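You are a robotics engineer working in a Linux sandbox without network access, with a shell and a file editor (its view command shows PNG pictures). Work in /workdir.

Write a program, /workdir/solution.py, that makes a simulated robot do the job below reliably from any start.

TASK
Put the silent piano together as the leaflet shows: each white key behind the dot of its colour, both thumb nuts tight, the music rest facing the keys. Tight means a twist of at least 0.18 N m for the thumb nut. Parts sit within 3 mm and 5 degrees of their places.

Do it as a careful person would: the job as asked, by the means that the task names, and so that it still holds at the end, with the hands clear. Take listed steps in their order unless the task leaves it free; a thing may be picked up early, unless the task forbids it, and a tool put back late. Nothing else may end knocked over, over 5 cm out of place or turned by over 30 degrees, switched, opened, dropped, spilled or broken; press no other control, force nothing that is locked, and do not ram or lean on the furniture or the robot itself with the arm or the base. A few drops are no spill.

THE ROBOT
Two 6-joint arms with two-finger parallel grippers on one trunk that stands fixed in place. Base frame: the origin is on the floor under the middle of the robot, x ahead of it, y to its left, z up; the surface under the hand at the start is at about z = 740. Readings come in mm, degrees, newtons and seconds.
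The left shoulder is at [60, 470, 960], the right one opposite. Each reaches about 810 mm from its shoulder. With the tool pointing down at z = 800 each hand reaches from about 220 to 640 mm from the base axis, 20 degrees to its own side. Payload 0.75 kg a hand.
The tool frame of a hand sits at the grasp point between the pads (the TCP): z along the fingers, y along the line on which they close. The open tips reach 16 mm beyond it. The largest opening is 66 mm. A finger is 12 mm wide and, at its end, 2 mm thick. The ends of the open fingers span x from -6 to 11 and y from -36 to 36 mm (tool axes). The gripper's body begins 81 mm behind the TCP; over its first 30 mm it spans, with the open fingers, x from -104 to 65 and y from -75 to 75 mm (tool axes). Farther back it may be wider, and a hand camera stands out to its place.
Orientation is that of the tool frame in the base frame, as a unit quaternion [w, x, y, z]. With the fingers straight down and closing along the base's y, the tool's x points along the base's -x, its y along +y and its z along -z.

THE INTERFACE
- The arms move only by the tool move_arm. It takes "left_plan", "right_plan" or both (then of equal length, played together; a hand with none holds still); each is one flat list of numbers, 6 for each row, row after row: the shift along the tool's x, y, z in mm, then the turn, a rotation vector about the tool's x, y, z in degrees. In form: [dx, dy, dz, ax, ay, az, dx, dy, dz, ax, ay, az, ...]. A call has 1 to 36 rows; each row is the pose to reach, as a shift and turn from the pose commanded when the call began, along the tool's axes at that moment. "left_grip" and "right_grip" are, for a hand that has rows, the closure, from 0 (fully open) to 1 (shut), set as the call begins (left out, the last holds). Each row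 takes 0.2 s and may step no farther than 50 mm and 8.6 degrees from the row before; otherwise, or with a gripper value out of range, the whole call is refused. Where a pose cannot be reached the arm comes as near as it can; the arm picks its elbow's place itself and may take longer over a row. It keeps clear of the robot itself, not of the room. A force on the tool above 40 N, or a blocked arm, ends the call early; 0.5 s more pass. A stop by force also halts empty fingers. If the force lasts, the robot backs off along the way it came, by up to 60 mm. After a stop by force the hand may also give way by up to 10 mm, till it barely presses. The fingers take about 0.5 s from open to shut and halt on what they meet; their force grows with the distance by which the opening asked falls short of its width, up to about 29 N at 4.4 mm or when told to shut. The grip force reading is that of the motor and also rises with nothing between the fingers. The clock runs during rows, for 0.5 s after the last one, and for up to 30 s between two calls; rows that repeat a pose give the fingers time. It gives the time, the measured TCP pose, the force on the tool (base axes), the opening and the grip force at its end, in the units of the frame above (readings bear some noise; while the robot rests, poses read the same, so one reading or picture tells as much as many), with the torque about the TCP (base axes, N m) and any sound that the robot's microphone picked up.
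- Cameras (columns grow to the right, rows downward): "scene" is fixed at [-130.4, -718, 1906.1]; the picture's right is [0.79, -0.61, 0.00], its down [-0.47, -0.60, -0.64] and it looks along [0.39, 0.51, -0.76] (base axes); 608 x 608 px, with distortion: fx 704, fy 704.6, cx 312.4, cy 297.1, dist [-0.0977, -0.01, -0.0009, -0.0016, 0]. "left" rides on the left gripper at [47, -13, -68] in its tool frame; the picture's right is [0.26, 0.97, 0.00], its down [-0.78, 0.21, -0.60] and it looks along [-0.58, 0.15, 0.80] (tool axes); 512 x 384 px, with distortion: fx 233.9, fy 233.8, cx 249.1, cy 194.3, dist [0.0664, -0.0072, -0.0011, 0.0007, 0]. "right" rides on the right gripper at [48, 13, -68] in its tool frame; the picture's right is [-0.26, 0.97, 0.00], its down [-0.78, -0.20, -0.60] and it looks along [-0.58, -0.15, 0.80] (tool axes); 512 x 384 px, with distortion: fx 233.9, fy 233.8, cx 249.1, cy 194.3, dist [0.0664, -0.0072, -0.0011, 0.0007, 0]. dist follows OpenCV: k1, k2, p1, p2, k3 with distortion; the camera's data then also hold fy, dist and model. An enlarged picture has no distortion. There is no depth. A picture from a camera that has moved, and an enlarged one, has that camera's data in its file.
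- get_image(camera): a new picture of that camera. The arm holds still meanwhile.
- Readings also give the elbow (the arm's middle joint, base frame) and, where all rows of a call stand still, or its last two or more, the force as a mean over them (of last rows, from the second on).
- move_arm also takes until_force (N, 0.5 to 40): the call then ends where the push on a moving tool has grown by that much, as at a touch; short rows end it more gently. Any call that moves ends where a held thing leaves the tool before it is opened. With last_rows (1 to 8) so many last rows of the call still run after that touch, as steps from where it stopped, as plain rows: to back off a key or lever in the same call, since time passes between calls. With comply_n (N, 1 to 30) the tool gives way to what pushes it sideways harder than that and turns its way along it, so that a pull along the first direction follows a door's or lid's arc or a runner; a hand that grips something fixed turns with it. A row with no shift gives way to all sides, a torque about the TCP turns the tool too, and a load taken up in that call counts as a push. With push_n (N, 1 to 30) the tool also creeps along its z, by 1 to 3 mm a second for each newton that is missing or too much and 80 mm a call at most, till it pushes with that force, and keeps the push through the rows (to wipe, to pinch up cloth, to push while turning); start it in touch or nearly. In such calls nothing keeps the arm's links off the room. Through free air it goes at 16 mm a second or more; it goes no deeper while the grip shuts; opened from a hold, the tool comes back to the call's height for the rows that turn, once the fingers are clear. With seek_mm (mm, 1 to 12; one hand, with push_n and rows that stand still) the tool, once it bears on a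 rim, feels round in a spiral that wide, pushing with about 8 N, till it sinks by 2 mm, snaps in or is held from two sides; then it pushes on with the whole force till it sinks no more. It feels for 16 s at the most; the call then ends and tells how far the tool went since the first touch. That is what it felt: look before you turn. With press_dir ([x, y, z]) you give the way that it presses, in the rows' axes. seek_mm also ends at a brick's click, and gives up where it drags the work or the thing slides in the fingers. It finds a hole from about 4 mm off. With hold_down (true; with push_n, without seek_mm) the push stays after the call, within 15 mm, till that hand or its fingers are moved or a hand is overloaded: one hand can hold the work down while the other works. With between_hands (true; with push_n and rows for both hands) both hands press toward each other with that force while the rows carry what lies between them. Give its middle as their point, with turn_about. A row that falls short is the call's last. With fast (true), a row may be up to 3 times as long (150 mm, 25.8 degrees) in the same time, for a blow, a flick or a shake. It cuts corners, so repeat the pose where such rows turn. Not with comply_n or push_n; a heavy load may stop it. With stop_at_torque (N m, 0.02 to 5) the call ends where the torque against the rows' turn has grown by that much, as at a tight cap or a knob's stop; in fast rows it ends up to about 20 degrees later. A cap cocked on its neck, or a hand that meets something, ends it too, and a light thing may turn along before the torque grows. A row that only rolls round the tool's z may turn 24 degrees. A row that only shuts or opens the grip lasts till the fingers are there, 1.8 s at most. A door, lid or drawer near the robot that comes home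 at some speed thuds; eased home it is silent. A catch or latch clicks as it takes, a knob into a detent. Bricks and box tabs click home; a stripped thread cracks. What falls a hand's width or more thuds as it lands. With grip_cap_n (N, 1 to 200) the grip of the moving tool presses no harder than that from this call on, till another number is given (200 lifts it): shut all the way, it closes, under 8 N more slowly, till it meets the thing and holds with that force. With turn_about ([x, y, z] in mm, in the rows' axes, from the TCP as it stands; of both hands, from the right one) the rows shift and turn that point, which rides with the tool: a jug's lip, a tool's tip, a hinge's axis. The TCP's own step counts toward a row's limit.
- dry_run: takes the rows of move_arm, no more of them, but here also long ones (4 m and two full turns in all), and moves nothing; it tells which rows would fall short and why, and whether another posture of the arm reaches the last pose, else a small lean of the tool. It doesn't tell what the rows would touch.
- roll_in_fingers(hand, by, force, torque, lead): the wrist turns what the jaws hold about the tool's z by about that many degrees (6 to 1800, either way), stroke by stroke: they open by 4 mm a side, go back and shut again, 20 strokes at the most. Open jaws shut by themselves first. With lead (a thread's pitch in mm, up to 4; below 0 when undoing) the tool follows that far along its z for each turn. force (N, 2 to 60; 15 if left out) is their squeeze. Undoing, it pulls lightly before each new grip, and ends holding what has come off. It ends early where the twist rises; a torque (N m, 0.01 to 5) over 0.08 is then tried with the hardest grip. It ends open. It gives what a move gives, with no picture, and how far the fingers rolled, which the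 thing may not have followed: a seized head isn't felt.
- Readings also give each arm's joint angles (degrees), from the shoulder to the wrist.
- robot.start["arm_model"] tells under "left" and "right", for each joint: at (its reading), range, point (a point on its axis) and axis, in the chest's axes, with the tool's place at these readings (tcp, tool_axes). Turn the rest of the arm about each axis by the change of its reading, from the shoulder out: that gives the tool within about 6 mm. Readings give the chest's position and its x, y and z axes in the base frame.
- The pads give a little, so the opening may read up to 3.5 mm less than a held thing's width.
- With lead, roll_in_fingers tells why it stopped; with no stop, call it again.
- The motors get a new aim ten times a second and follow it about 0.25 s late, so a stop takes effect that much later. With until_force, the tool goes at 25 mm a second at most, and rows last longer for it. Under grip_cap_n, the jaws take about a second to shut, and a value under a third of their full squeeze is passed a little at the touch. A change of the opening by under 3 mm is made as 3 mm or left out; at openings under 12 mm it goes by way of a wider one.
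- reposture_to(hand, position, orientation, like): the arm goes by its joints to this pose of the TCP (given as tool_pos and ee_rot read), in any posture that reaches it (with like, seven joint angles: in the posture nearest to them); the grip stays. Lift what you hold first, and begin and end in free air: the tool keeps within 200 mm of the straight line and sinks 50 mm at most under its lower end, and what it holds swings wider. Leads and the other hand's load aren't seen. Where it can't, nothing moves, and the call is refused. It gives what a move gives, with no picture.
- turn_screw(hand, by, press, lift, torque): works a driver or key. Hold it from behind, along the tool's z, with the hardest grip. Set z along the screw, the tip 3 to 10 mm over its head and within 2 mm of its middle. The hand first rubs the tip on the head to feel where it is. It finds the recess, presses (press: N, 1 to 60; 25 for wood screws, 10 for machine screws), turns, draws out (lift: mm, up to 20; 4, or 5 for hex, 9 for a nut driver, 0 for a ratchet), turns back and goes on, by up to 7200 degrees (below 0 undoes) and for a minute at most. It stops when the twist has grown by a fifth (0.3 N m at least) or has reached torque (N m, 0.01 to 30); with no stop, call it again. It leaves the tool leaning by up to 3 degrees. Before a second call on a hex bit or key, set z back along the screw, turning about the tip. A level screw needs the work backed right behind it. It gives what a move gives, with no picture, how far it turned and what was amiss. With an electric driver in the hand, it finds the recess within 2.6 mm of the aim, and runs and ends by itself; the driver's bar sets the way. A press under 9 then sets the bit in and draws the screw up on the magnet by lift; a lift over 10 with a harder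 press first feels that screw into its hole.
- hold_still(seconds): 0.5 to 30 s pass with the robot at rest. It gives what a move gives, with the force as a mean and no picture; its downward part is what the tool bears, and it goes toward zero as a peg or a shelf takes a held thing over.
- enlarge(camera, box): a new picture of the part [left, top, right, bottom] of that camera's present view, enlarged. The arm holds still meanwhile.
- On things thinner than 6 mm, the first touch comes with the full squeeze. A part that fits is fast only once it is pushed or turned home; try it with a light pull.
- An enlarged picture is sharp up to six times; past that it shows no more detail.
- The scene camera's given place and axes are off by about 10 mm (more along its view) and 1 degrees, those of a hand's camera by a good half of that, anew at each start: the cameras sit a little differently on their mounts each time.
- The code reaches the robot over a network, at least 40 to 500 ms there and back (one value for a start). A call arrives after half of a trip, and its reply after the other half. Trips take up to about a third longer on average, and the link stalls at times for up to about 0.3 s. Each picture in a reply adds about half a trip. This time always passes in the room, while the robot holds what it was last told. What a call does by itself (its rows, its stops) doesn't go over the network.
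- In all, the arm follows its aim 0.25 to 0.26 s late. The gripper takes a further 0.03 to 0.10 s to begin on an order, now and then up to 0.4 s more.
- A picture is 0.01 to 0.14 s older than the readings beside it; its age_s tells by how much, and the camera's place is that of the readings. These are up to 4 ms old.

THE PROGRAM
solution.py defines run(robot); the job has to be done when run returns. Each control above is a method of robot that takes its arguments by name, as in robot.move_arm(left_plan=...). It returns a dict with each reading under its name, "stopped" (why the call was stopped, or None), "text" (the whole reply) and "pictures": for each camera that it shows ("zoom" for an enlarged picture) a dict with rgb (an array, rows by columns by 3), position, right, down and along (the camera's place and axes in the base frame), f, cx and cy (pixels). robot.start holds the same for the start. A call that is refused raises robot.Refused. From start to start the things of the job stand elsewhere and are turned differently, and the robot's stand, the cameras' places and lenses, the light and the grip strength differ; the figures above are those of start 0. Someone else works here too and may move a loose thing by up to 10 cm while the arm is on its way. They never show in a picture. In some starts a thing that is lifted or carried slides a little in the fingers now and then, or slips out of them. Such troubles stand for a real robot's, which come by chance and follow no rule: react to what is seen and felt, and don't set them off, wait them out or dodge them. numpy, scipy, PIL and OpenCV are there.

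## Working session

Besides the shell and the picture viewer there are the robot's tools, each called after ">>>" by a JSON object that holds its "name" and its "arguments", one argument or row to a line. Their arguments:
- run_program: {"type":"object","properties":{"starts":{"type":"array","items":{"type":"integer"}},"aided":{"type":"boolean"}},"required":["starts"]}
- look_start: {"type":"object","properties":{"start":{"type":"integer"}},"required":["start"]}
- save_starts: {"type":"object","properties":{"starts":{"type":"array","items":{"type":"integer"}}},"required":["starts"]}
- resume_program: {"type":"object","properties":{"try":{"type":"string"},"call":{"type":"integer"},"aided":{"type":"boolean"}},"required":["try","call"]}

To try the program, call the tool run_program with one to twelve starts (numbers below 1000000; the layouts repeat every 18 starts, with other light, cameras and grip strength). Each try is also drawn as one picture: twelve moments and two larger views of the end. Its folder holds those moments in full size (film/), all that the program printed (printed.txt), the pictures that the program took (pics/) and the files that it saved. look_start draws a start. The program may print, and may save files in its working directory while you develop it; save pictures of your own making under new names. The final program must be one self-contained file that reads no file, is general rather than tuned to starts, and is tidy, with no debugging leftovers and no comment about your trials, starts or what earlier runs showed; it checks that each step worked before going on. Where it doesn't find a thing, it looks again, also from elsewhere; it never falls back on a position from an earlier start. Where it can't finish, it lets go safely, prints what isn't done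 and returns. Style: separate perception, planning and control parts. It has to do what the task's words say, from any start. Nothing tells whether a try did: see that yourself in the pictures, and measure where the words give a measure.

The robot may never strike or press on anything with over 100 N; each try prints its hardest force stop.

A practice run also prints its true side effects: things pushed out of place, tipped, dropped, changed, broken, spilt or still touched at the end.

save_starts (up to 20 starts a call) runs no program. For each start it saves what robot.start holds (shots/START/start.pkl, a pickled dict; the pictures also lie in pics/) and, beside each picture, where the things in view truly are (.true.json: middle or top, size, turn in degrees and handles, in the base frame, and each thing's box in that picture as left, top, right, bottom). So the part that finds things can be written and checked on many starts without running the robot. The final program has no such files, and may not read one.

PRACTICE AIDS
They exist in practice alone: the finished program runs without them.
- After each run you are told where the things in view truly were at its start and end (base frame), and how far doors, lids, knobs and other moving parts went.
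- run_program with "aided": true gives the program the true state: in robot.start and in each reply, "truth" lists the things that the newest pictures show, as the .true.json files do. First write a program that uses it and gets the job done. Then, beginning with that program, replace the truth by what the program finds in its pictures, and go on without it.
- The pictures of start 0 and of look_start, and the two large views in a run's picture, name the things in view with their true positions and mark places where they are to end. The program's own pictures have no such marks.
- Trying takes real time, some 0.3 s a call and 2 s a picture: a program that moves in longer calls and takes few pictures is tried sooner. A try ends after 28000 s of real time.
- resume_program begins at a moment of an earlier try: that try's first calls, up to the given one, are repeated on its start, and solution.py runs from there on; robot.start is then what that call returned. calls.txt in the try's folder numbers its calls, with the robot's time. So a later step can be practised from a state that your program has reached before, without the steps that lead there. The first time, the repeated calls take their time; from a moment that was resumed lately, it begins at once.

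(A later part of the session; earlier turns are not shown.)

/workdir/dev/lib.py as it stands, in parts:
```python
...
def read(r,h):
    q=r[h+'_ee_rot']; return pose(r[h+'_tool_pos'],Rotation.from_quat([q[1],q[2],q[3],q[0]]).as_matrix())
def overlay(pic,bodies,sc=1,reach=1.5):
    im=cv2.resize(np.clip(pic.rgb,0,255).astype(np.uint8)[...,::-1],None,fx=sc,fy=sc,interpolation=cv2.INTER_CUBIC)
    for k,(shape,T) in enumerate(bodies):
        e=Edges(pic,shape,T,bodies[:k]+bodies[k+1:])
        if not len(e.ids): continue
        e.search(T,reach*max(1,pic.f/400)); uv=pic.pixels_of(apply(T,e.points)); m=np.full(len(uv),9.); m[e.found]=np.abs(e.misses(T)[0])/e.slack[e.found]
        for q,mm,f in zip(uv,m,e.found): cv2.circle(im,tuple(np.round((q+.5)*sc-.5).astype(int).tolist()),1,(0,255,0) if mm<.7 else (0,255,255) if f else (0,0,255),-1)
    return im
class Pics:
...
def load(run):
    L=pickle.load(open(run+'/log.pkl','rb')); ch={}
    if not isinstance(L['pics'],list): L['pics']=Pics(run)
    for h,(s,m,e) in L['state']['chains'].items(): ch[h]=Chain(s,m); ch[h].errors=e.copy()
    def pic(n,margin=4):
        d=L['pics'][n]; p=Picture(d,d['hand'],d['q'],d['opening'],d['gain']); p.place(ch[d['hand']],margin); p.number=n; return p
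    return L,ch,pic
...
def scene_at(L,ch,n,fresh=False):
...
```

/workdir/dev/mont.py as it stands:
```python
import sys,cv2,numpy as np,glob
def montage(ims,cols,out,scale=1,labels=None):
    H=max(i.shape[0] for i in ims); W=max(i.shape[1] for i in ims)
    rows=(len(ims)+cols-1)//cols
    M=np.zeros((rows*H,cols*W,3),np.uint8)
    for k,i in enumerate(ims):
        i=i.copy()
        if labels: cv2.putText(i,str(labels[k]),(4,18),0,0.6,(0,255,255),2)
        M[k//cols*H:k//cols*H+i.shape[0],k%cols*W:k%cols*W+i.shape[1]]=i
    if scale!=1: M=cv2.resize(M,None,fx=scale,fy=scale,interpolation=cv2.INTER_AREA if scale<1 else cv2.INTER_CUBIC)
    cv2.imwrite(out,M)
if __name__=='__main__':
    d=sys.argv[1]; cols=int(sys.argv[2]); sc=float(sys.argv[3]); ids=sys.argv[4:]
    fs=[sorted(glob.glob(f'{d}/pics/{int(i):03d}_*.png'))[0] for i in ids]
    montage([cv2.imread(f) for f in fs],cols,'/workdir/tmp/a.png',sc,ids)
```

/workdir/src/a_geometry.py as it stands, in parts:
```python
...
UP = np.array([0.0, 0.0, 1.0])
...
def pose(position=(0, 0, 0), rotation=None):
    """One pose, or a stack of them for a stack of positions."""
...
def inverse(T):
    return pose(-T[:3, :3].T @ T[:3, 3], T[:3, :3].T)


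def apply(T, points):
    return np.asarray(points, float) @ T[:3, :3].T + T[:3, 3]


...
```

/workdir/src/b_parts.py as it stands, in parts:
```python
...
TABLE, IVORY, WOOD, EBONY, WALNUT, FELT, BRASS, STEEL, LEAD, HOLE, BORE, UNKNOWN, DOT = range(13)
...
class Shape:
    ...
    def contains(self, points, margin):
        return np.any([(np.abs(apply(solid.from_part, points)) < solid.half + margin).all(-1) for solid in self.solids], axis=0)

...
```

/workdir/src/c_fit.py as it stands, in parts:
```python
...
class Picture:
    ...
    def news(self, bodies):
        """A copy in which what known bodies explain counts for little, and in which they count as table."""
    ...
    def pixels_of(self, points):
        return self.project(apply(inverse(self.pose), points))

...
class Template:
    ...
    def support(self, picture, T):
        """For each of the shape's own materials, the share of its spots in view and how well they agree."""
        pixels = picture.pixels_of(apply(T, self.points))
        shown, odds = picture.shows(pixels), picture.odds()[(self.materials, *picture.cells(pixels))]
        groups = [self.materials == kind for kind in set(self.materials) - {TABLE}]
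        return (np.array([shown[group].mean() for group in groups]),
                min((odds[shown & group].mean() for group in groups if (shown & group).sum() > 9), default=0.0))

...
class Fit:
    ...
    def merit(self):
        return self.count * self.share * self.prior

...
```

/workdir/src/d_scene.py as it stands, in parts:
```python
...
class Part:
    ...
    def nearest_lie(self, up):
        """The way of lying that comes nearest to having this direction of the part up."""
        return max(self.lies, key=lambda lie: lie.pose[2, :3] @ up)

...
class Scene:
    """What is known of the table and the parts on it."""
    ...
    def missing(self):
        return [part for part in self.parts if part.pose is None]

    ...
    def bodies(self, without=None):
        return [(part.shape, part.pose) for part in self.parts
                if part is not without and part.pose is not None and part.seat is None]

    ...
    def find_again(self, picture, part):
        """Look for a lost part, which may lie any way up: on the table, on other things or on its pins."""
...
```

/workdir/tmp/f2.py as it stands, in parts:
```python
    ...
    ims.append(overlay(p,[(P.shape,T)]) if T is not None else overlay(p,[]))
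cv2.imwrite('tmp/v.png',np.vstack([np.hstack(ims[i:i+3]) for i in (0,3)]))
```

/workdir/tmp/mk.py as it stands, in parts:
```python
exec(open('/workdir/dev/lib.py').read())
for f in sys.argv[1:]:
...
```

>>> {"name": "run_program", "arguments": {
  "starts": [0,1,2,3,4,5,7,9,11],
  "aided": true
}}

```text
start 0: the program ran to its end; ended at 81 s after 29 calls; force stops 0; side effects: none; picture: runs/015_start0/film.png
truly, at the start (base frame, mm): key bed middle [433.0, 51.0, 772.0], turned -84.0 degrees; red dot key middle [433.0, 425.0, 747.0], turned -89.0 degrees; black key middle [450.0, -223.0, 753.0], turned -89.0 degrees; orange dot key middle [418.0, 217.0, 747.0], turned -90.0 degrees; black key middle [537.0, -269.0, 753.0], turned -90.0 degrees; yellow dot key middle [418.0, 327.0, 747.0], turned -90.0 degrees; green dot key middle [460.0, -166.0, 747.0], turned -90.0 degrees; black key middle [459.0, -314.0, 753.0], turned -93.0 degrees; teal dot key middle [488.0, 553.0, 747.0], turned -123.0 degrees; black key middle [442.0, -347.0, 753.0], turned -90.0 degrees; blue dot key middle [438.0, -119.0, 747.0], turned -93.0 degrees; black key middle [472.0, -431.0, 753.0], turned -108.0 degrees; purple dot key middle [459.0, 374.0, 747.0], turned -89.0 degrees; pink dot key middle [469.0, 272.0, 747.0], turned -86.0 degrees; key rail middle [228.0, 420.0, 752.0], turned 82.0 degrees; music rest middle [284.0, -289.0, 782.0], turned -117.0 degrees
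truly, at the end (base frame, mm): key bed middle [433.0, 51.0, 772.0], turned -84.0 degrees; red dot key middle [433.0, 425.0, 747.0], turned -89.0 degrees; black key middle [450.0, -223.0, 753.0], turned -89.0 degrees; orange dot key middle [418.0, 217.0, 747.0], turned -90.0 degrees; black key middle [537.0, -269.0, 753.0], turned -90.0 degrees; yellow dot key middle [418.0, 327.0, 747.0], turned -90.0 degrees; green dot key middle [460.0, -166.0, 747.0], turned -90.0 degrees; black key middle [459.0, -314.0, 753.0], turned -93.0 degrees; teal dot key middle [488.0, 553.0, 747.0], turned -123.0 degrees; black key middle [442.0, -347.0, 753.0], turned -90.0 degrees; blue dot key middle [438.0, -119.0, 747.0], turned -93.0 degrees; black key middle [487.0, -433.0, 746.0], turned 90.0 degrees; purple dot key middle [459.0, 374.0, 747.0], turned -89.0 degrees; pink dot key middle [469.0, 272.0, 747.0], turned -86.0 degrees; key rail middle [228.0, 420.0, 752.0], turned 82.0 degrees; music rest middle [284.0, -289.0, 782.0], turned -117.0 degrees
black key 50 not found [] 41 s
Traceback (most recent call last):
  File "solution.py", line 2506, in run
    try: main(job)
         ~~~~^^^^^
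  File "solution.py", line 2570, in main
    try: drop(job, part, mode, rng)
         ~~~~^^^^^^^^^^^^^^^^^^^^^^
  File "solution.py", line 2537, in drop
    giver = min((g for g in planner.givers(part) if g.grasp.exact), key=lambda g: g.cost)
ValueError: min() iterable argument is empty

real 240 cpu 25 pics 9 mem 188

start 1: the program ran to its end; ended at 169 s after 62 calls; force stops 0; side effects: none; picture: runs/015_start1/film.png
truly, at the start (base frame, mm): key bed middle [519.0, -164.0, 772.0], turned -91.0 degrees; red dot key middle [517.0, 227.0, 747.0], turned -94.0 degrees; black key middle [576.0, -418.0, 753.0], turned -87.0 degrees; orange dot key middle [533.0, 9.0, 747.0], turned -87.0 degrees; black key middle [569.0, -462.0, 753.0], turned -91.0 degrees; yellow dot key middle [563.0, 117.0, 747.0], turned -92.0 degrees; green dot key middle [575.0, -363.0, 747.0], turned -95.0 degrees; black key middle [518.0, -497.0, 753.0], turned -87.0 degrees; teal dot key middle [578.0, 314.0, 747.0], turned -84.0 degrees; black key middle [569.0, -539.0, 753.0], turned -92.0 degrees; blue dot key middle [518.0, -315.0, 747.0], turned -90.0 degrees; black key middle [554.0, -600.0, 753.0], turned -82.0 degrees; purple dot key middle [534.0, 169.0, 747.0], turned -94.0 degrees; pink dot key middle [501.0, 60.0, 747.0], turned -93.0 degrees; key rail middle [322.0, 37.0, 752.0], turned -95.0 degrees; music rest middle [355.0, -501.0, 782.0], turned -60.0 degrees
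truly, at the end (base frame, mm): key bed middle [519.0, -164.0, 772.0], turned -91.0 degrees; red dot key middle [517.0, 227.0, 747.0], turned -94.0 degrees; black key middle [570.0, -436.0, 753.0], turned -91.0 degrees; orange dot key middle [533.0, 9.0, 747.0], turned -87.0 degrees; black key middle [569.0, -464.0, 753.0], turned -93.0 degrees; yellow dot key middle [563.0, 117.0, 747.0], turned -92.0 degrees; green dot key middle [575.0, -363.0, 747.0], turned -95.0 degrees; black key middle [519.0, -497.0, 753.0], turned -88.0 degrees; teal dot key middle [578.0, 314.0, 747.0], turned -84.0 degrees; black key middle [569.0, -539.0, 753.0], turned -92.0 degrees; blue dot key middle [518.0, -315.0, 747.0], turned -90.0 degrees; black key middle [351.0, -158.0, 753.0], turned 179.0 degrees; purple dot key middle [534.0, 169.0, 747.0], turned -94.0 degrees; pink dot key middle [501.0, 60.0, 747.0], turned -93.0 degrees; key rail middle [322.0, 37.0, 752.0], turned -95.0 degrees; music rest middle [392.0, -504.0, 769.0], turned -66.0 degrees
black key 50 ok [(0, 1)] 20 s
black key bed ok [(26, 5), "black key isn't where it was", (0, 0)] 51 s
music rest -30 FAILED [(18, 103), 'ake up the fallen music rest', (18, 103), 'ake up the fallen music rest', (18, 103), 'ake up the fallen music rest', (18, 103), 'ake up the fallen music rest', (18, 103), 'ake up the fallen music rest', (18, 103), 'ake up the fallen music rest', (18, 103), 'ake up the fallen music rest'] 5 s
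real 511 cpu 48 pics 17 mem 390

start 2: the program ran to its end; ended at 446 s after 122 calls; force stops 0; side effects: none; picture: runs/015_start2/film.png
truly, at the start (base frame, mm): key bed middle [487.0, 10.0, 772.0], turned -89.0 degrees; red dot key middle [554.0, 399.0, 747.0], turned -101.0 degrees; black key middle [542.0, -268.0, 753.0], turned -90.0 degrees; orange dot key middle [575.0, 179.0, 747.0], turned -92.0 degrees; black key middle [543.0, -312.0, 753.0], turned -90.0 degrees; yellow dot key middle [516.0, 285.0, 747.0], turned -89.0 degrees; green dot key middle [515.0, -229.0, 747.0], turned -87.0 degrees; black key middle [543.0, -349.0, 753.0], turned -95.0 degrees; teal dot key middle [445.0, 540.0, 747.0], turned 96.0 degrees; black key middle [487.0, -402.0, 753.0], turned -96.0 degrees; blue dot key middle [532.0, -150.0, 747.0], turned -93.0 degrees; black key middle [578.0, -469.0, 753.0], turned -96.0 degrees; purple dot key middle [509.0, 330.0, 747.0], turned -90.0 degrees; pink dot key middle [629.0, 230.0, 747.0], turned -89.0 degrees; key rail middle [340.0, 302.0, 752.0], turned -93.0 degrees; music rest middle [334.0, -342.0, 782.0], turned -81.0 degrees
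truly, at the end (base frame, mm): 
black key 50 ok [(0, 0)] 15 s
black key bed not found [] 55 s
white 62 no drop the left arm was stopped in row 14 (left hand): the held thing left the tool; the commanded pose is now the measured one
pink key 62 ok [(26, 89), (0, 0), "black key isn't where it was", (0, 0)] 155 s
real 1325 cpu 173 pics 39 mem 226

start 3: the program ran to its end; ended at 69 s after 28 calls; force stops 0; side effects: none; picture: runs/015_start3/film.png
truly, at the start (base frame, mm): key bed middle [365.0, -41.0, 772.0], turned -86.0 degrees; red dot key middle [433.0, 327.0, 747.0], turned -88.0 degrees; black key middle [379.0, -326.0, 753.0], turned -89.0 degrees; orange dot key middle [408.0, 136.0, 747.0], turned -90.0 degrees; black key middle [445.0, -373.0, 753.0], turned -89.0 degrees; yellow dot key middle [430.0, 236.0, 747.0], turned -91.0 degrees; green dot key middle [435.0, -276.0, 747.0], turned -88.0 degrees; black key middle [422.0, -405.0, 753.0], turned -88.0 degrees; teal dot key middle [541.0, 385.0, 747.0], turned -97.0 degrees; black key middle [455.0, -446.0, 753.0], turned -91.0 degrees; blue dot key middle [427.0, -222.0, 747.0], turned -91.0 degrees; black key middle [567.0, -491.0, 753.0], turned -94.0 degrees; purple dot key middle [417.0, 281.0, 747.0], turned -90.0 degrees; pink dot key middle [426.0, 179.0, 747.0], turned -90.0 degrees; key rail middle [241.0, 233.0, 752.0], turned -94.0 degrees; music rest middle [258.0, -447.0, 782.0], turned -75.0 degrees
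truly, at the end (base frame, mm): key bed middle [365.0, -41.0, 772.0], turned -86.0 degrees; red dot key middle [433.0, 327.0, 747.0], turned -88.0 degrees; black key middle [379.0, -326.0, 753.0], turned -89.0 degrees; orange dot key middle [408.0, 136.0, 747.0], turned -90.0 degrees; black key middle [471.0, -360.0, 754.0], turned -78.0 degrees; yellow dot key middle [430.0, 236.0, 747.0], turned -91.0 degrees; green dot key middle [435.0, -276.0, 747.0], turned -88.0 degrees; black key middle [422.0, -405.0, 753.0], turned -89.0 degrees; teal dot key middle [541.0, 385.0, 747.0], turned -97.0 degrees; black key middle [455.0, -446.0, 753.0], turned -91.0 degrees; blue dot key middle [427.0, -222.0, 747.0], turned -91.0 degrees; black key middle [567.0, -491.0, 753.0], turned -94.0 degrees; purple dot key middle [417.0, 281.0, 747.0], turned -90.0 degrees; pink dot key middle [426.0, 179.0, 747.0], turned -90.0 degrees; key rail middle [241.0, 233.0, 752.0], turned -94.0 degrees; music rest middle [258.0, -447.0, 782.0], turned -75.0 degrees
black key 50 not found [] 43 s
Traceback (most recent call last):
  File "solution.py", line 2506, in run
    try: main(job)
         ~~~~^^^^^
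  File "solution.py", line 2570, in main
    try: drop(job, part, mode, rng)
         ~~~~^^^^^^^^^^^^^^^^^^^^^^
  File "solution.py", line 2537, in drop
    giver = min((g for g in planner.givers(part) if g.grasp.exact), key=lambda g: g.cost)
ValueError: min() iterable argument is empty

real 206 cpu 32 pics 9 mem 181

start 4: the program ran to its end; ended at 96 s after 45 calls; force stops 0; side effects: none; picture: runs/015_start4/film.png
truly, at the start (base frame, mm): key bed middle [512.0, -149.0, 772.0], turned -86.0 degrees; red dot key middle [528.0, 262.0, 747.0], turned -90.0 degrees; black key middle [528.0, -423.0, 753.0], turned -95.0 degrees; orange dot key middle [518.0, 17.0, 747.0], turned -90.0 degrees; black key middle [498.0, -469.0, 753.0], turned -91.0 degrees; yellow dot key middle [513.0, 137.0, 747.0], turned -93.0 degrees; green dot key middle [492.0, -364.0, 747.0], turned -87.0 degrees; black key middle [532.0, -508.0, 753.0], turned -91.0 degrees; teal dot key middle [591.0, 333.0, 747.0], turned 79.0 degrees; black key middle [537.0, -551.0, 753.0], turned -92.0 degrees; blue dot key middle [518.0, -315.0, 747.0], turned -90.0 degrees; black key middle [622.0, -624.0, 753.0], turned -66.0 degrees; purple dot key middle [518.0, 181.0, 747.0], turned -90.0 degrees; pink dot key middle [535.0, 71.0, 747.0], turned -95.0 degrees; key rail middle [349.0, 197.0, 752.0], turned -95.0 degrees; music rest middle [374.0, -576.0, 782.0], turned -72.0 degrees
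truly, at the end (base frame, mm): key bed middle [512.0, -149.0, 772.0], turned -86.0 degrees; red dot key middle [528.0, 262.0, 747.0], turned -90.0 degrees; black key middle [528.0, -423.0, 753.0], turned -95.0 degrees; orange dot key middle [518.0, 17.0, 747.0], turned -90.0 degrees; black key middle [498.0, -469.0, 753.0], turned -91.0 degrees; yellow dot key middle [513.0, 137.0, 747.0], turned -93.0 degrees; green dot key middle [492.0, -364.0, 747.0], turned -87.0 degrees; black key middle [529.0, -533.0, 746.0], turned 77.0 degrees; teal dot key middle [591.0, 333.0, 747.0], turned 79.0 degrees; black key middle [537.0, -554.0, 753.0], turned -90.0 degrees; blue dot key middle [518.0, -315.0, 747.0], turned -90.0 degrees; black key middle [622.0, -624.0, 753.0], turned -66.0 degrees; purple dot key middle [518.0, 181.0, 747.0], turned -90.0 degrees; pink dot key middle [535.0, 71.0, 747.0], turned -95.0 degrees; key rail middle [402.0, -23.0, 781.0], turned -88.0 degrees; music rest middle [374.0, -576.0, 782.0], turned -72.0 degrees
black 50 no drop the right arm was stopped in row 5 (right hand): the held thing left the tool; the commanded pose is now the measured one
black key 50 FAILED [(79, 149), "black key isn't where it was", (26, 176), 'the black key has moved', (6, 90), 'take up the fallen black key', (6, 90), 'take up the fallen black key', (6, 90), 'take up the fallen black key', (6, 90), 'take up the fallen black key', (6, 90), 'take up the fallen black key'] 33 s
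key rail bed FAILED [(48, 139), 'take up the fallen black key', (48, 139), 'take up the fallen black key', (48, 139), 'take up the fallen black key', (48, 139), 'take up the fallen black key', (48, 139), 'take up the fallen black key', (48, 139), 'take up the fallen black key', (48, 139), 'take up the fallen black key'] 10 s
Traceback (most recent call last):
  File "solution.py", line 2506, in run
    try: main(job)
         ~~~~^^^^^
  File "solution.py", line 2570, in main
    try: drop(job, part, mode, rng)
         ~~~~^^^^^^^^^^^^^^^^^^^^^^
  File "solution.py", line 2537, in drop
    giver = min((g for g in planner.givers(part) if g.grasp.exact), key=lambda g: g.cost)
ValueError: min() iterable argument is empty

real 298 cpu 42 pics 12 mem 596

start 5: the program ran to its end; ended at 273 s after 109 calls; force stops 0; side effects: none; picture: runs/015_start5/film.png
truly, at the start (base frame, mm): key bed middle [495.0, -91.0, 772.0], turned -93.0 degrees; red dot key middle [523.0, 276.0, 747.0], turned -89.0 degrees; black key middle [605.0, -375.0, 753.0], turned -93.0 degrees; orange dot key middle [518.0, 67.0, 747.0], turned -90.0 degrees; black key middle [573.0, -411.0, 753.0], turned -92.0 degrees; yellow dot key middle [543.0, 175.0, 747.0], turned -86.0 degrees; green dot key middle [558.0, -320.0, 747.0], turned -91.0 degrees; black key middle [561.0, -463.0, 753.0], turned -89.0 degrees; teal dot key middle [677.0, 339.0, 747.0], turned -97.0 degrees; black key middle [566.0, -494.0, 753.0], turned -90.0 degrees; blue dot key middle [503.0, -250.0, 747.0], turned -90.0 degrees; black key middle [505.0, -561.0, 753.0], turned -108.0 degrees; purple dot key middle [518.0, 231.0, 747.0], turned -90.0 degrees; pink dot key middle [450.0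, 120.0, 747.0], turned -86.0 degrees; key rail middle [342.0, 290.0, 752.0], turned 79.0 degrees; music rest middle [333.0, -448.0, 782.0], turned -95.0 degrees
truly, at the end (base frame, mm): key bed middle [495.0, -91.0, 772.0], turned -93.0 degrees; red dot key middle [523.0, 276.0, 747.0], turned -89.0 degrees; black key middle [605.0, -375.0, 753.0], turned -93.0 degrees; orange dot key middle [518.0, 67.0, 747.0], turned -90.0 degrees; black key middle [573.0, -411.0, 753.0], turned -92.0 degrees; yellow dot key middle [543.0, 175.0, 747.0], turned -86.0 degrees; green dot key middle [558.0, -320.0, 747.0], turned -91.0 degrees; black key middle [322.0, -109.0, 753.0], turned -4.0 degrees; teal dot key middle [677.0, 339.0, 747.0], turned -97.0 degrees; black key middle [566.0, -495.0, 753.0], turned -90.0 degrees; blue dot key middle [503.0, -250.0, 747.0], turned -90.0 degrees; black key middle [505.0, -561.0, 753.0], turned -108.0 degrees; purple dot key middle [518.0, 231.0, 747.0], turned -90.0 degrees; pink dot key middle [450.0, 120.0, 747.0], turned -86.0 degrees; key rail middle [292.0, 111.0, 752.0], turned -91.0 degrees; music rest middle [333.0, -448.0, 782.0], turned -95.0 degrees
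black key 50 ok [(14, 92), 'the black key has moved', (6, 90), (0, 0)] 82 s
key rail bed ok [(32, 1), (0, 0)] 39 s
thumb nut bed not found [] 39 s
real 792 cpu 79 pics 34 mem 952

start 7: the program ran to its end; ended at 357 s after 103 calls; force stops 0; side effects: none; picture: runs/015_start7/film.png
truly, at the start (base frame, mm): key bed middle [533.0, 51.0, 772.0], turned -87.0 degrees; red dot key middle [453.0, 428.0, 747.0], turned -92.0 degrees; black key middle [543.0, -227.0, 753.0], turned -93.0 degrees; orange dot key middle [507.0, 213.0, 747.0], turned -90.0 degrees; black key middle [583.0, -268.0, 753.0], turned -91.0 degrees; yellow dot key middle [534.0, 310.0, 747.0], turned -94.0 degrees; green dot key middle [518.0, -175.0, 747.0], turned -90.0 degrees; black key middle [565.0, -306.0, 753.0], turned -86.0 degrees; teal dot key middle [484.0, 579.0, 747.0], turned 145.0 degrees; black key middle [542.0, -347.0, 753.0], turned -90.0 degrees; blue dot key middle [567.0, -119.0, 747.0], turned -89.0 degrees; black key middle [572.0, -415.0, 753.0], turned -101.0 degrees; purple dot key middle [524.0, 372.0, 747.0], turned -85.0 degrees; pink dot key middle [569.0, 259.0, 747.0], turned -89.0 degrees; key rail middle [353.0, 219.0, 752.0], turned -89.0 degrees; music rest middle [395.0, -277.0, 782.0], turned -80.0 degrees
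truly, at the end (base frame, mm): key bed middle [533.0, 51.0, 772.0], turned -87.0 degrees; red dot key middle [449.0, 428.0, 747.0], turned -88.0 degrees; black key middle [543.0, -227.0, 753.0], turned -93.0 degrees; orange dot key middle [507.0, 213.0, 747.0], turned -90.0 degrees; black key middle [583.0, -268.0, 753.0], turned -91.0 degrees; yellow dot key middle [534.0, 310.0, 747.0], turned -94.0 degrees; green dot key middle [518.0, -175.0, 747.0], turned -90.0 degrees; teal dot key middle [484.0, 579.0, 747.0], turned 145.0 degrees; black key middle [542.0, -347.0, 753.0], turned -90.0 degrees; blue dot key middle [567.0, -119.0, 747.0], turned -89.0 degrees; black key middle [572.0, -415.0, 753.0], turned -101.0 degrees; purple dot key middle [524.0, 372.0, 747.0], turned -85.0 degrees; pink dot key middle [569.0, 259.0, 747.0], turned -89.0 degrees; key rail middle [358.0, 200.0, 752.0], turned 93.0 degrees; music rest middle [395.0, -277.0, 782.0], turned -80.0 degrees; thumb nut middle [326.0, -120.0, 747.0], turned -111.0 degrees
black key 50 not found [] 46 s
key rail bed not found [] 79 s
red key 62 ok [(0, 0), (0, 0), (0, 0)] 115 s
real 1049 cpu 129 pics 28 mem 818

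start 9: the program ran to its end; ended at 216 s after 80 calls; force stops 0; side effects: none; picture: runs/015_start9/film.png
truly, at the start (base frame, mm): key bed middle [532.0, -149.0, 772.0], turned -87.0 degrees; red dot key middle [514.0, 240.0, 747.0], turned -90.0 degrees; black key middle [552.0, -424.0, 753.0], turned -92.0 degrees; orange dot key middle [444.0, 32.0, 747.0], turned -84.0 degrees; black key middle [536.0, -464.0, 753.0], turned -90.0 degrees; yellow dot key middle [517.0, 128.0, 747.0], turned -90.0 degrees; green dot key middle [509.0, -380.0, 747.0], turned -93.0 degrees; black key middle [531.0, -513.0, 753.0], turned -87.0 degrees; teal dot key middle [509.0, 325.0, 747.0], turned -67.0 degrees; black key middle [519.0, -561.0, 753.0], turned -90.0 degrees; blue dot key middle [602.0, -324.0, 747.0], turned -95.0 degrees; black key middle [446.0, -613.0, 753.0], turned -98.0 degrees; purple dot key middle [563.0, 169.0, 747.0], turned -90.0 degrees; pink dot key middle [560.0, 86.0, 747.0], turned -89.0 degrees; key rail middle [343.0, 198.0, 752.0], turned -86.0 degrees; music rest middle [355.0, -489.0, 782.0], turned -95.0 degrees
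truly, at the end (base frame, mm): key bed middle [532.0, -149.0, 772.0], turned -87.0 degrees; red dot key middle [514.0, 240.0, 747.0], turned -90.0 degrees; black key middle [552.0, -424.0, 753.0], turned -92.0 degrees; orange dot key middle [444.0, 32.0, 747.0], turned -84.0 degrees; black key middle [536.0, -464.0, 753.0], turned -90.0 degrees; yellow dot key middle [517.0, 128.0, 747.0], turned -90.0 degrees; green dot key middle [509.0, -380.0, 747.0], turned -93.0 degrees; black key middle [531.0, -513.0, 753.0], turned -87.0 degrees; teal dot key middle [509.0, 325.0, 747.0], turned -67.0 degrees; black key middle [360.0, -107.0, 753.0], turned 3.0 degrees; blue dot key middle [602.0, -324.0, 747.0], turned -95.0 degrees; black key middle [439.0, -607.0, 753.0], turned -100.0 degrees; purple dot key middle [563.0, 169.0, 747.0], turned -90.0 degrees; pink dot key middle [560.0, 86.0, 747.0], turned -89.0 degrees; key rail middle [343.0, 198.0, 752.0], turned -86.0 degrees; music rest middle [355.0, -489.0, 782.0], turned -95.0 degrees
black key 50 ok [(0, 0)] 5 s
black key bed ok [(46, 88), (0, 0)] 75 s
thumb nut bed not found [] 34 s
real 611 cpu 42 pics 23 mem 205

start 11: the program ran to its end; ended at 143 s after 55 calls; force stops 0; side effects: none; picture: runs/015_start11/film.png
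truly, at the start (base frame, mm): key bed middle [361.0, -64.0, 772.0], turned -90.0 degrees; red dot key middle [436.0, 325.0, 747.0], turned -93.0 degrees; black key middle [432.0, -296.0, 753.0], turned -92.0 degrees; orange dot key middle [427.0, 90.0, 747.0], turned 88.0 degrees; black key middle [427.0, -349.0, 753.0], turned -102.0 degrees; yellow dot key middle [435.0, 231.0, 747.0], turned -90.0 degrees; green dot key middle [457.0, -259.0, 747.0], turned 90.0 degrees; black key middle [492.0, -404.0, 753.0], turned -90.0 degrees; teal dot key middle [329.0, 439.0, 747.0], turned -95.0 degrees; black key middle [422.0, -455.0, 753.0], turned -88.0 degrees; blue dot key middle [418.0, -215.0, 747.0], turned -90.0 degrees; black key middle [415.0, -541.0, 753.0], turned -84.0 degrees; purple dot key middle [418.0, 281.0, 747.0], turned -90.0 degrees; pink dot key middle [431.0, 159.0, 747.0], turned -92.0 degrees; key rail middle [248.0, 238.0, 752.0], turned -96.0 degrees; music rest middle [259.0, -443.0, 782.0], turned -100.0 degrees
truly, at the end (base frame, mm): key bed middle [361.0, -64.0, 772.0], turned -90.0 degrees; red dot key middle [436.0, 325.0, 747.0], turned -93.0 degrees; black key middle [432.0, -296.0, 753.0], turned -92.0 degrees; orange dot key middle [427.0, 90.0, 747.0], turned 88.0 degrees; black key middle [501.0, -337.0, 753.0], turned 89.0 degrees; yellow dot key middle [435.0, 231.0, 747.0], turned -90.0 degrees; green dot key middle [457.0, -259.0, 747.0], turned 90.0 degrees; black key middle [477.0, -424.0, 753.0], turned -88.0 degrees; teal dot key middle [329.0, 439.0, 747.0], turned -95.0 degrees; black key middle [422.0, -455.0, 753.0], turned -88.0 degrees; blue dot key middle [418.0, -215.0, 747.0], turned -90.0 degrees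; black key middle [415.0, -541.0, 753.0], turned -84.0 degrees; purple dot key middle [418.0, 281.0, 747.0], turned -90.0 degrees; pink dot key middle [431.0, 159.0, 747.0], turned -92.0 degrees; key rail middle [248.0, 238.0, 752.0], turned -96.0 degrees; music rest middle [259.0, -443.0, 782.0], turned -100.0 degrees
black key 50 ok [(0, 0)] 4 s
black key bed ok [(41, 19), 'the black key has moved', (60, 175), 'the black key has moved', (38, 2), (0, 0)] 86 s
Traceback (most recent call last):
  File "solution.py", line 2506, in run
    try: main(job)
         ~~~~^^^^^
  File "solution.py", line 2570, in main
    try: drop(job, part, mode, rng)
         ~~~~^^^^^^^^^^^^^^^^^^^^^^
  File "solution.py", line 2537, in drop
    giver = min((g for g in planner.givers(part) if g.grasp.exact), key=lambda g: g.cost)
ValueError: min() iterable argument is empty

real 410 cpu 55 pics 16 mem 228
```

```bash
cd /workdir; for s in 0 2 3 4 5 7 9; do echo "== $s"; grep -h "DROP\|find_again\|RESULT\|left the tool.*'\]" runs/015_start$s/notes.txt | cut -c1-125 | sed 's/array//g; s/  */ /g' | head -24; done
```

```text
== 0
[16 36] DROP black key 50 [ 477.62 -447.59 770.11]
[20 47] find_again black key pic 4 None 55/0.39 45/0.23 142/0.84 142/0.84 67/0.55 75/0.48 64/0.50 60/0.47 56/0.39 55/0.39 1
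[22 53] find_again black key pic 5 None 50/0.39 37/0.15 38/0.43 150/0.90 143/0.78 11/0.12 55/0.62 54/0.61 64/0.38 54/0.15 3
[24 60] find_again black key pic 6 None 42/0.27 19/0.15 97/0.95 97/0.95 26/0.30 18/0.15 34/0.35 46/0.38
[26 68] find_again black key pic 7 None 47/0.25 43/0.23 11/0.10 81/0.15 89/0.93 90/0.94 50/0.26 34/0.15 39/0.42 23/0.15
[29 80] find_again black key pic 8 None 20/0.51 0/0.00 4/0.27 0/0.00 4/0.40 6/0.25 0/0.00 0/0.00
[29 80] RESULT not found []
== 2
[16 31] DROP black key 50 [ 519.53 -332.01 790.72]
[20 39] find_again black key pic 4 None 107/0.57 107/0.57 117/0.75 106/0.57 52/0.48 44/0.15 100/0.44 83/0.49 99/0.52 78/0.2
[22 49] find_again black key pic 5 (([ 519., -308., 740.]), ([ 0., -0., 1.])) 109/0.72 106/0.68 61/0.68 88/0.58
[22 49] RESULT ok [(0, 0)]
[29 74] DROP black key bed [368.47 78.5 791.4 ]
[34 87] find_again black key pic 8 None 24/0.18 2/0.02 62/0.42 35/0.19 32/0.24 12/0.12 53/0.34 33/0.15 36/0.26 1/0.01 68/0.
[36 98] find_again black key pic 9 None 38/0.32 25/0.20 35/0.22 24/0.15 33/0.34 28/0.15 51/0.37 26/0.23 63/0.48 33/0.48 65/
[38 109] find_again black key pic 10 None 9/0.16 9/0.14 27/0.18 8/0.11 22/0.32 12/0.22 45/0.39 18/0.15 37/0.48 12/0.18 41/0
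[40 118] find_again black key pic 11 None 49/0.29 39/0.15 98/0.59 59/0.19 43/0.24 42/0.15 50/0.34 41/0.15 72/0.53 60/0.15 7
[43 133] find_again black key pic 12 None 0/0.00 0/0.00 3/0.04
[43 133] RESULT not found []
[51 157] move_arm stopped in row 14 (left hand): the held thing left the tool; the commanded pose is now the measured one ['s
[56 165] find_again pink key pic 15 (([580., 361., 766.]), ([-1. , 0. , 0.02])) 72/0.51 68/0.15 77/0.47 59/0.
[56 165] find_again black key pic 15 None 47/0.35 39/0.15 47/0.30 80/0.15 35/0.33 35/0.15 55/0.35 45/0.15 30/0.23 50/0.32 6
[58 181] find_again black key pic 16 None 32/0.23 17/0.12 77/0.42 49/0.20 31/0.23 24/0.15 37/0.28 28/0.15 50/0.36 34/0.15 6
[60 191] find_again black key pic 17 None 37/0.36 9/0.13 27/0.29 26/0.20 31/0.24 29/0.35 46/0.37 30/0.15 49/0.43 14/0.39 39
[62 201] find_again black key pic 18 None 55/0.38 42/0.19 88/0.41 57/0.15 44/0.37 32/0.15 52/0.34 34/0.15 71/0.46 54/0.15 7
[64 211] find_again black key pic 19 (([370., 71., 771.]), ([-0.99, 0.08, -0.09])) 53/0.40 44/0.15 108/0.65 55/
[96 307] find_again black key pic 27 None 82/0.44 27/0.15 99/0.41 102/0.15 184/0.15 45/0.15 40/0.15 67/0.43 48/0.15 28/0.31
[98 317] find_again black key pic 28 None 41/0.27 36/0.15 24/0.15 36/0.15 34/0.31 43/0.15 48/0.32 33/0.15 53/0.35 48/0.15 6
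[100 330] find_again black key pic 29 None 10/0.18 7/0.11 26/0.17 29/0.35 22/0.34 11/0.20 34/0.31 16/0.16 37/0.45 9/0.12 20
[102 340] find_again black key pic 30 None 37/0.29 55/0.17 41/0.22 36/0.22 61/0.38 21/0.15 45/0.43 21/0.20 51/0.30 23/0.27 
[104 352] find_again black key pic 31 None 7/0.08 2/0.02 25/0.24 4/0.03 12/0.29 13/0.13 32/0.29 3/0.02 18/0.20 6/0.07 21/0.
[107 366] find_again black key pic 32 None 0/0.00 2/0.03
== 3
[15 23] DROP black key 50 [ 448.31 -390.22 787.33]
[19 31] find_again black key pic 4 None 42/0.43 18/0.26 42/0.43 76/0.40 66/0.88 53/0.40 107/0.82 39/0.15 55/0.76 42/0.15 56
[21 39] find_again black key pic 5 None 40/0.27 50/0.15 43/0.47 44/0.33 57/0.74 43/0.15 76/0.83 90/0.23 60/0.43 43/0.15 54/
[23 47] find_again black key pic 6 None 63/0.35 44/0.26 74/0.39 119/0.77 98/0.54 95/0.53 140/0.82 121/0.15 104/0.54 96/0.50
[25 55] find_again black key pic 7 None 66/0.32 55/0.15 99/0.44 117/0.40 113/0.57 114/0.58 180/0.85 126/0.18 116/0.53 119/0
[28 69] find_again black key pic 8 None 0/0.00 6/0.08 0/0.00 0/0.00 8/0.06 0/0.00 0/0.00 0/0.00
[28 69] RESULT not found []
== 4
[14 21] move_arm stopped in row 5 (right hand): the held thing left the tool; the commanded pose is now the measured one ['st
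[19 27] find_again black key pic 4 None 86/0.28 76/0.28 88/0.27 84/0.93 69/0.36 68/0.35 30/0.19 16/0.10 100/0.56 97/0.54 10
[21 36] find_again black key pic 5 (([ 488., -540., 819.]), ([ 0.1 , -0.5 , -0.86])) 78/0.25 64/0.15 80/0.32 66/
[26 51] find_again black key pic 7 (([ 509., -527., 766.]), ([ 0. , -0.06, -1. ])) 6/0.08 34/0.15 46/0.51 29/0
[32 69] RESULT FAILED [(79, 149), "black key isn't where it was", (26, 176), 'the black key has moved', (6, 90), 'take up the
[40 84] DROP key rail bed [397.31 -24.13 791.4 ]
[45 96] find_again key rail pic 11 (([402., -21., 788.]), ([ 0.23, 0.61, -0.76])) 39/0.80 24/0.15 67/0.86 34/0.4
[45 96] RESULT FAILED [(48, 139), 'take up the fallen black key', (48, 139), 'take up the fallen black key', (48, 139), 'take
== 5
[14 21] DROP black key 50 [ 558.18 -474.33 786.75]
[18 27] find_again black key pic 4 None 46/0.29 40/0.15 97/0.31 88/0.15 126/0.79 125/0.79 52/0.59 97/0.15 50/0.56 42/0.15 5
[20 36] find_again black key pic 5 None 36/0.15 23/0.15 76/0.27 20/0.15 98/0.96 99/0.97 122/0.72 73/0.32 51/0.56 40/0.15 47
[22 44] find_again black key pic 6 None 36/0.29 5/0.05 18/0.10 67/0.48 52/0.47 44/0.40 29/0.26 10/0.09 24/0.22 15/0.13 47/0
[24 52] find_again black key pic 7 (([ 553., -474., 754.]), ([ 1. , -0.02, -0.03])) 38/0.48 29/0.39 41/0.23 34/
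[49 106] RESULT ok [(14, 92), 'the black key has moved', (6, 90), (0, 0)]
[57 123] DROP key rail bed [424.45 27.22 791.4 ]
[61 130] find_again key rail pic 17 (([424., 27., 772.]), ([0.02, 0.01, 1. ])) 15/0.20 30/0.29 84/1.00 65/0.58 
[73 165] RESULT ok [(32, 1), (0, 0)]
[80 179] DROP thumb nut bed [353.96 38.24 791.4 ]
[84 186] find_again thumb nut pic 23 None 0/0.00 0/0.00 7/0.22 15/0.56
[86 192] find_again thumb nut pic 24 None 0/0.00 14/0.58 15/0.58 17/0.63
[88 199] find_again thumb nut pic 25 None 0/0.00 7/0.30 13/0.50 10/0.40
[91 210] find_again thumb nut pic 26 None 0/0.00 0/0.00 5/0.22 5/0.23
[94 221] find_again thumb nut pic 27 None 5/0.45 0/0.00
[94 221] RESULT not found []
[96 227] find_again thumb nut pic 28 None 0/0.00 0/0.00 5/0.24 4/0.18
[98 233] find_again thumb nut pic 29 None 0/0.00 19/0.63 13/0.50 15/0.56
[100 239] find_again thumb nut pic 30 None 0/0.00 8/0.36 11/0.44 10/0.40
[103 248] find_again thumb nut pic 31 None 0/0.00 0/0.00 5/0.22 5/0.23
[106 260] find_again thumb nut pic 32 None 0/0.00
[108 268] find_again thumb nut pic 33 None 0/0.00 0/0.00 1/0.04 4/0.12
== 7
[17 42] DROP black key 50 [ 549.98 -327.55 790.74]
[22 55] find_again black key pic 4 None 52/0.35 38/0.29 53/0.45 18/0.23 140/0.84 138/0.83 106/0.59 63/0.15 66/0.42 52/0.15 
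[24 63] find_again black key pic 5 None 90/0.40 81/0.15 59/0.66 82/0.45 85/0.73 83/0.72 83/0.48 58/0.15 111/0.59 102/0.15 9
[26 73] find_again black key pic 6 None 92/0.35 72/0.15 57/0.50 66/0.18 151/0.76 142/0.67 83/0.57 85/0.15 96/0.49 80/0.15 9
[28 82] find_again black key pic 7 None 46/0.28 45/0.15 51/0.50 38/0.20 108/0.86 109/0.86 89/0.48 63/0.38 52/0.57 42/0.15 5
[30 91] find_again black key pic 8 None 24/0.33 19/0.15 61/0.29 28/0.17 77/0.99 68/0.40 88/0.27 70/0.96 29/0.28 18/0.15 30/
[30 91] RESULT not found []
[38 119] DROP key rail bed [453.1 201.76 791.4 ]
[42 128] find_again black key pic 11 None 46/0.30 59/0.38 56/0.42 56/0.42 42/0.30 34/0.22 22/0.16 14/0.10
[42 128] find_again key rail pic 11 None 35/0.97 33/0.77 45/0.80 49/1.00 0/0.00 49/0.56 1/0.06 16/0.80 60/0.67 90/1.00 97/0
[45 151] find_again black key pic 12 None 75/0.28 64/0.15 104/0.56 81/0.33 170/0.85 162/0.81 112/0.45 151/0.78 91/0.47 77/0
[45 151] find_again key rail pic 12 None 13/0.08 0/0.00 0/0.00 0/0.00 25/0.64 22/0.65 54/0.40 0/0.00 22/0.61 25/0.46 0/0.00
[47 166] find_again black key pic 13 None 33/0.15 20/0.30 42/0.48 82/0.15 79/0.89 77/0.83 79/0.35 68/0.68 47/0.60 39/0.15 7
[47 166] find_again key rail pic 13 None 62/0.15 25/0.43 57/0.15 66/0.15 4/0.09 4/0.10 75/0.21 57/0.15 3/0.05 43/0.15 83/0.
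[49 183] find_again black key pic 14 None 42/0.29 23/0.15 42/0.48 82/0.29 93/0.74 94/0.75 83/0.47 67/0.40 52/0.58 44/0.15 5
[49 183] find_again key rail pic 14 None 0/0.00 0/0.00 0/0.00 0/0.00 0/0.00 0/0.00 0/0.00 0/0.00 0/0.00 1/0.05 0/0.00 0/0.0
[51 201] find_again black key pic 15 (([ 545., -316., 746.]), ([ 1., -0., -0.])) 95/0.28 82/0.15 58/0.44 57/0.15
[51 201] find_again key rail pic 15 None 4/0.03 57/0.69 0/0.00 0/0.00 0/0.00 6/0.05 46/0.34 3/0.06 0/0.00 14/0.14 0/0.00 0/
[51 201] RESULT not found []
[59 234] DROP red key 62 [463.5 431.43 794.11]
[63 243] find_again red key pic 18 (([463., 434., 740.]), ([-0., -0., 1.])) 303/1.00 300/0.99 74/0.34 56/0.32 22
[63 243] find_again key rail pic 18 (([454., 203., 767.]), ([0.1 , 0.06, 0.99])) 35/0.42 36/0.43 145/0.90 94/0.21
[101 352] RESULT ok [(0, 0), (0, 0), (0, 0)]
== 9
[15 29] DROP black key 50 [ 423.35 -612.49 786.46]
[19 38] find_again black key pic 4 (([ 426., -602., 740.]), ([-0., -0., 1.])) 85/0.96 64/0.55 90/0.53 135/0.27 
[19 38] RESULT ok [(0, 0)]
[26 60] DROP black key bed [505. -93.4 801.5]
[30 69] find_again black key pic 7 (([505., -91., 786.]), ([-1. , -0.06, 0.04])) 24/0.22 24/0.23 55/0.34 54/0.3
[54 139] RESULT ok [(46, 88), (0, 0)]
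[61 155] DROP thumb nut bed [ 435.38 -118.32 782. ]
[65 162] find_again thumb nut pic 16 None 0/0.00 0/0.00 26/0.81 6/0.21
[67 171] find_again thumb nut pic 17 None 0/0.00 0/0.00 25/1.00 27/1.00
[69 177] find_again thumb nut pic 18 None 0/0.00 0/0.00 28/1.00 0/0.00
[71 184] find_again thumb nut pic 19 None 4/0.25 0/0.00 0/0.00 0/0.00
[74 192] find_again thumb nut pic 20 None 0/0.00 0/0.00 0/0.00 0/0.00
[74 192] RESULT not found []
[77 204] find_again thumb nut pic 21 None 0/0.00 0/0.00 25/0.78 28/1.00
[79 210] find_again thumb nut pic 22 (([ 432., -121., 755.]), ([0. , 0.01, 1. ])) 0/0.00 0/0.00 31/1.00 30/1.0
```

```bash
cd /workdir; cat > tmp/f4.py <<'EOF'
exec(open('/workdir/dev/lib.py').read())
import re,resource
ims=[]
for a in sys.argv[1:]:
    s,n,*nm=a.split(':'); n=int(n); run='runs/'+(s if '_' in s else '015_start'+s); L,ch,pic=load(run); sc=scene_at(L,ch,n); p=pic(n); sc.hints=[]
    P=[q for q in sc.missing() if q.last_pose is not None and (not nm or q.kind==nm[0])][0]; t=time.time(); F=[]
    cf=Scene.close_fit
    def spy(s,*a): f=cf(s,*a); F.append(f); return f
    Scene.close_fit=spy; sc.find_again(p,P); Scene.close_fit=cf; found=P.pose; P.pose=None; news=p.news(sc.bodies())
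    print(a,P.name,'%.1fs'%(time.time()-t),'FOUND %s %s'%(found[:3,3].round(),found[2,:3].round(1)) if found is not None else 'hint' if sc.hints else 'none')
    F.sort(key=lambda f:-f.merit())
    for f in F[:int(os.environ.get('K',1))]:
        lie=P.nearest_lie(f.pose[2,:3]); T=f.pose@inverse(lie.pose); inside=apply(T,lie.template.points[lie.template.materials!=TABLE]-5*UP)
        ov=max(shape.contains(apply(inverse(at),inside),0).mean() for shape,at in sc.bodies()); sh,ag=lie.template.support(news,T)
        print('   ',f.count,'%.2f'%f.share,f.pinned,'ov %.2f'%ov,'news %.2f'%ag,'raw %.2f'%lie.template.support(p,T)[1],sh,f.pose[:3,3].round(),f.pose[2,:3].round(1))
    T=found if found is not None else F[0].pose if F else P.last_pose
    im=overlay(p,[(P.shape,T)]+[b for b in sc.bodies()][:0],2); c=np.clip(2*p.pixels_of(apply(T,P.shape.middle)),(256,192),(768,576)).astype(int); im=im[c[1]-192:c[1]+192,c[0]-256:c[0]+256].copy(); cv2.putText(im,a,(5,18),0,0.55,(0,255,255),1); ims.append(im)
while len(ims)%3: ims.append(ims[0]*0)
cv2.imwrite('tmp/v.png',np.vstack([np.hstack(ims[i:i+3]) for i in range(0,len(ims),3)])); print('mem',resource.getrusage(0).ru_maxrss//1024)
EOF
python3 tmp/f4.py 0:4 0:5 3:4 3:7 7:4 5:4 2:8 2:11 5:24 | cut -c1-170
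```

```text
0:4 black key 4.6s hint
    145 0.85 False ov 0.00 news 0.91 raw 0.91 [1. 1.] [ 478. -441.  746.] [1. 0. 0.]
0:5 black key 4.3s hint
    150 0.90 False ov 0.00 news 0.90 raw 0.90 [1. 1.] [ 478. -441.  746.] [ 1. -0. -0.]
3:4 black key 4.8s hint
    107 0.83 False ov 0.00 news 0.65 raw 0.65 [1.   0.56] [ 451. -374.  756.] [ 1.  -0.1  0.1]
3:7 black key 4.4s hint
    180 0.85 False ov 0.00 news 0.89 raw 0.89 [1. 1.] [ 452. -373.  753.] [ 1.  -0.1  0.1]
7:4 black key 3.9s hint
    140 0.84 False ov 0.00 news 0.86 raw 0.86 [1. 1.] [ 546. -316.  746.] [1. 0. 0.]
5:4 black key 4.6s hint
    125 0.80 False ov 0.00 news 0.94 raw 0.94 [1. 1.] [ 557. -473.  746.] [ 1.  0. -0.]
2:8 black key 4.3s hint
    140 0.86 False ov 0.00 news 0.75 raw 0.75 [1. 1.] [370.  71. 770.] [-1.   0.1 -0. ]
2:11 black key 4.4s hint
    144 0.94 False ov 0.00 news 0.90 raw 0.90 [1.   0.93] [370.  71. 771.] [-1.   0.1 -0. ]
5:24 thumb nut 1.2s none
    17 0.63 True ov 0.00 news -0.03 raw -0.03 [1.] [317.  37. 754.] [-0.  0.  1.]
mem 217
```

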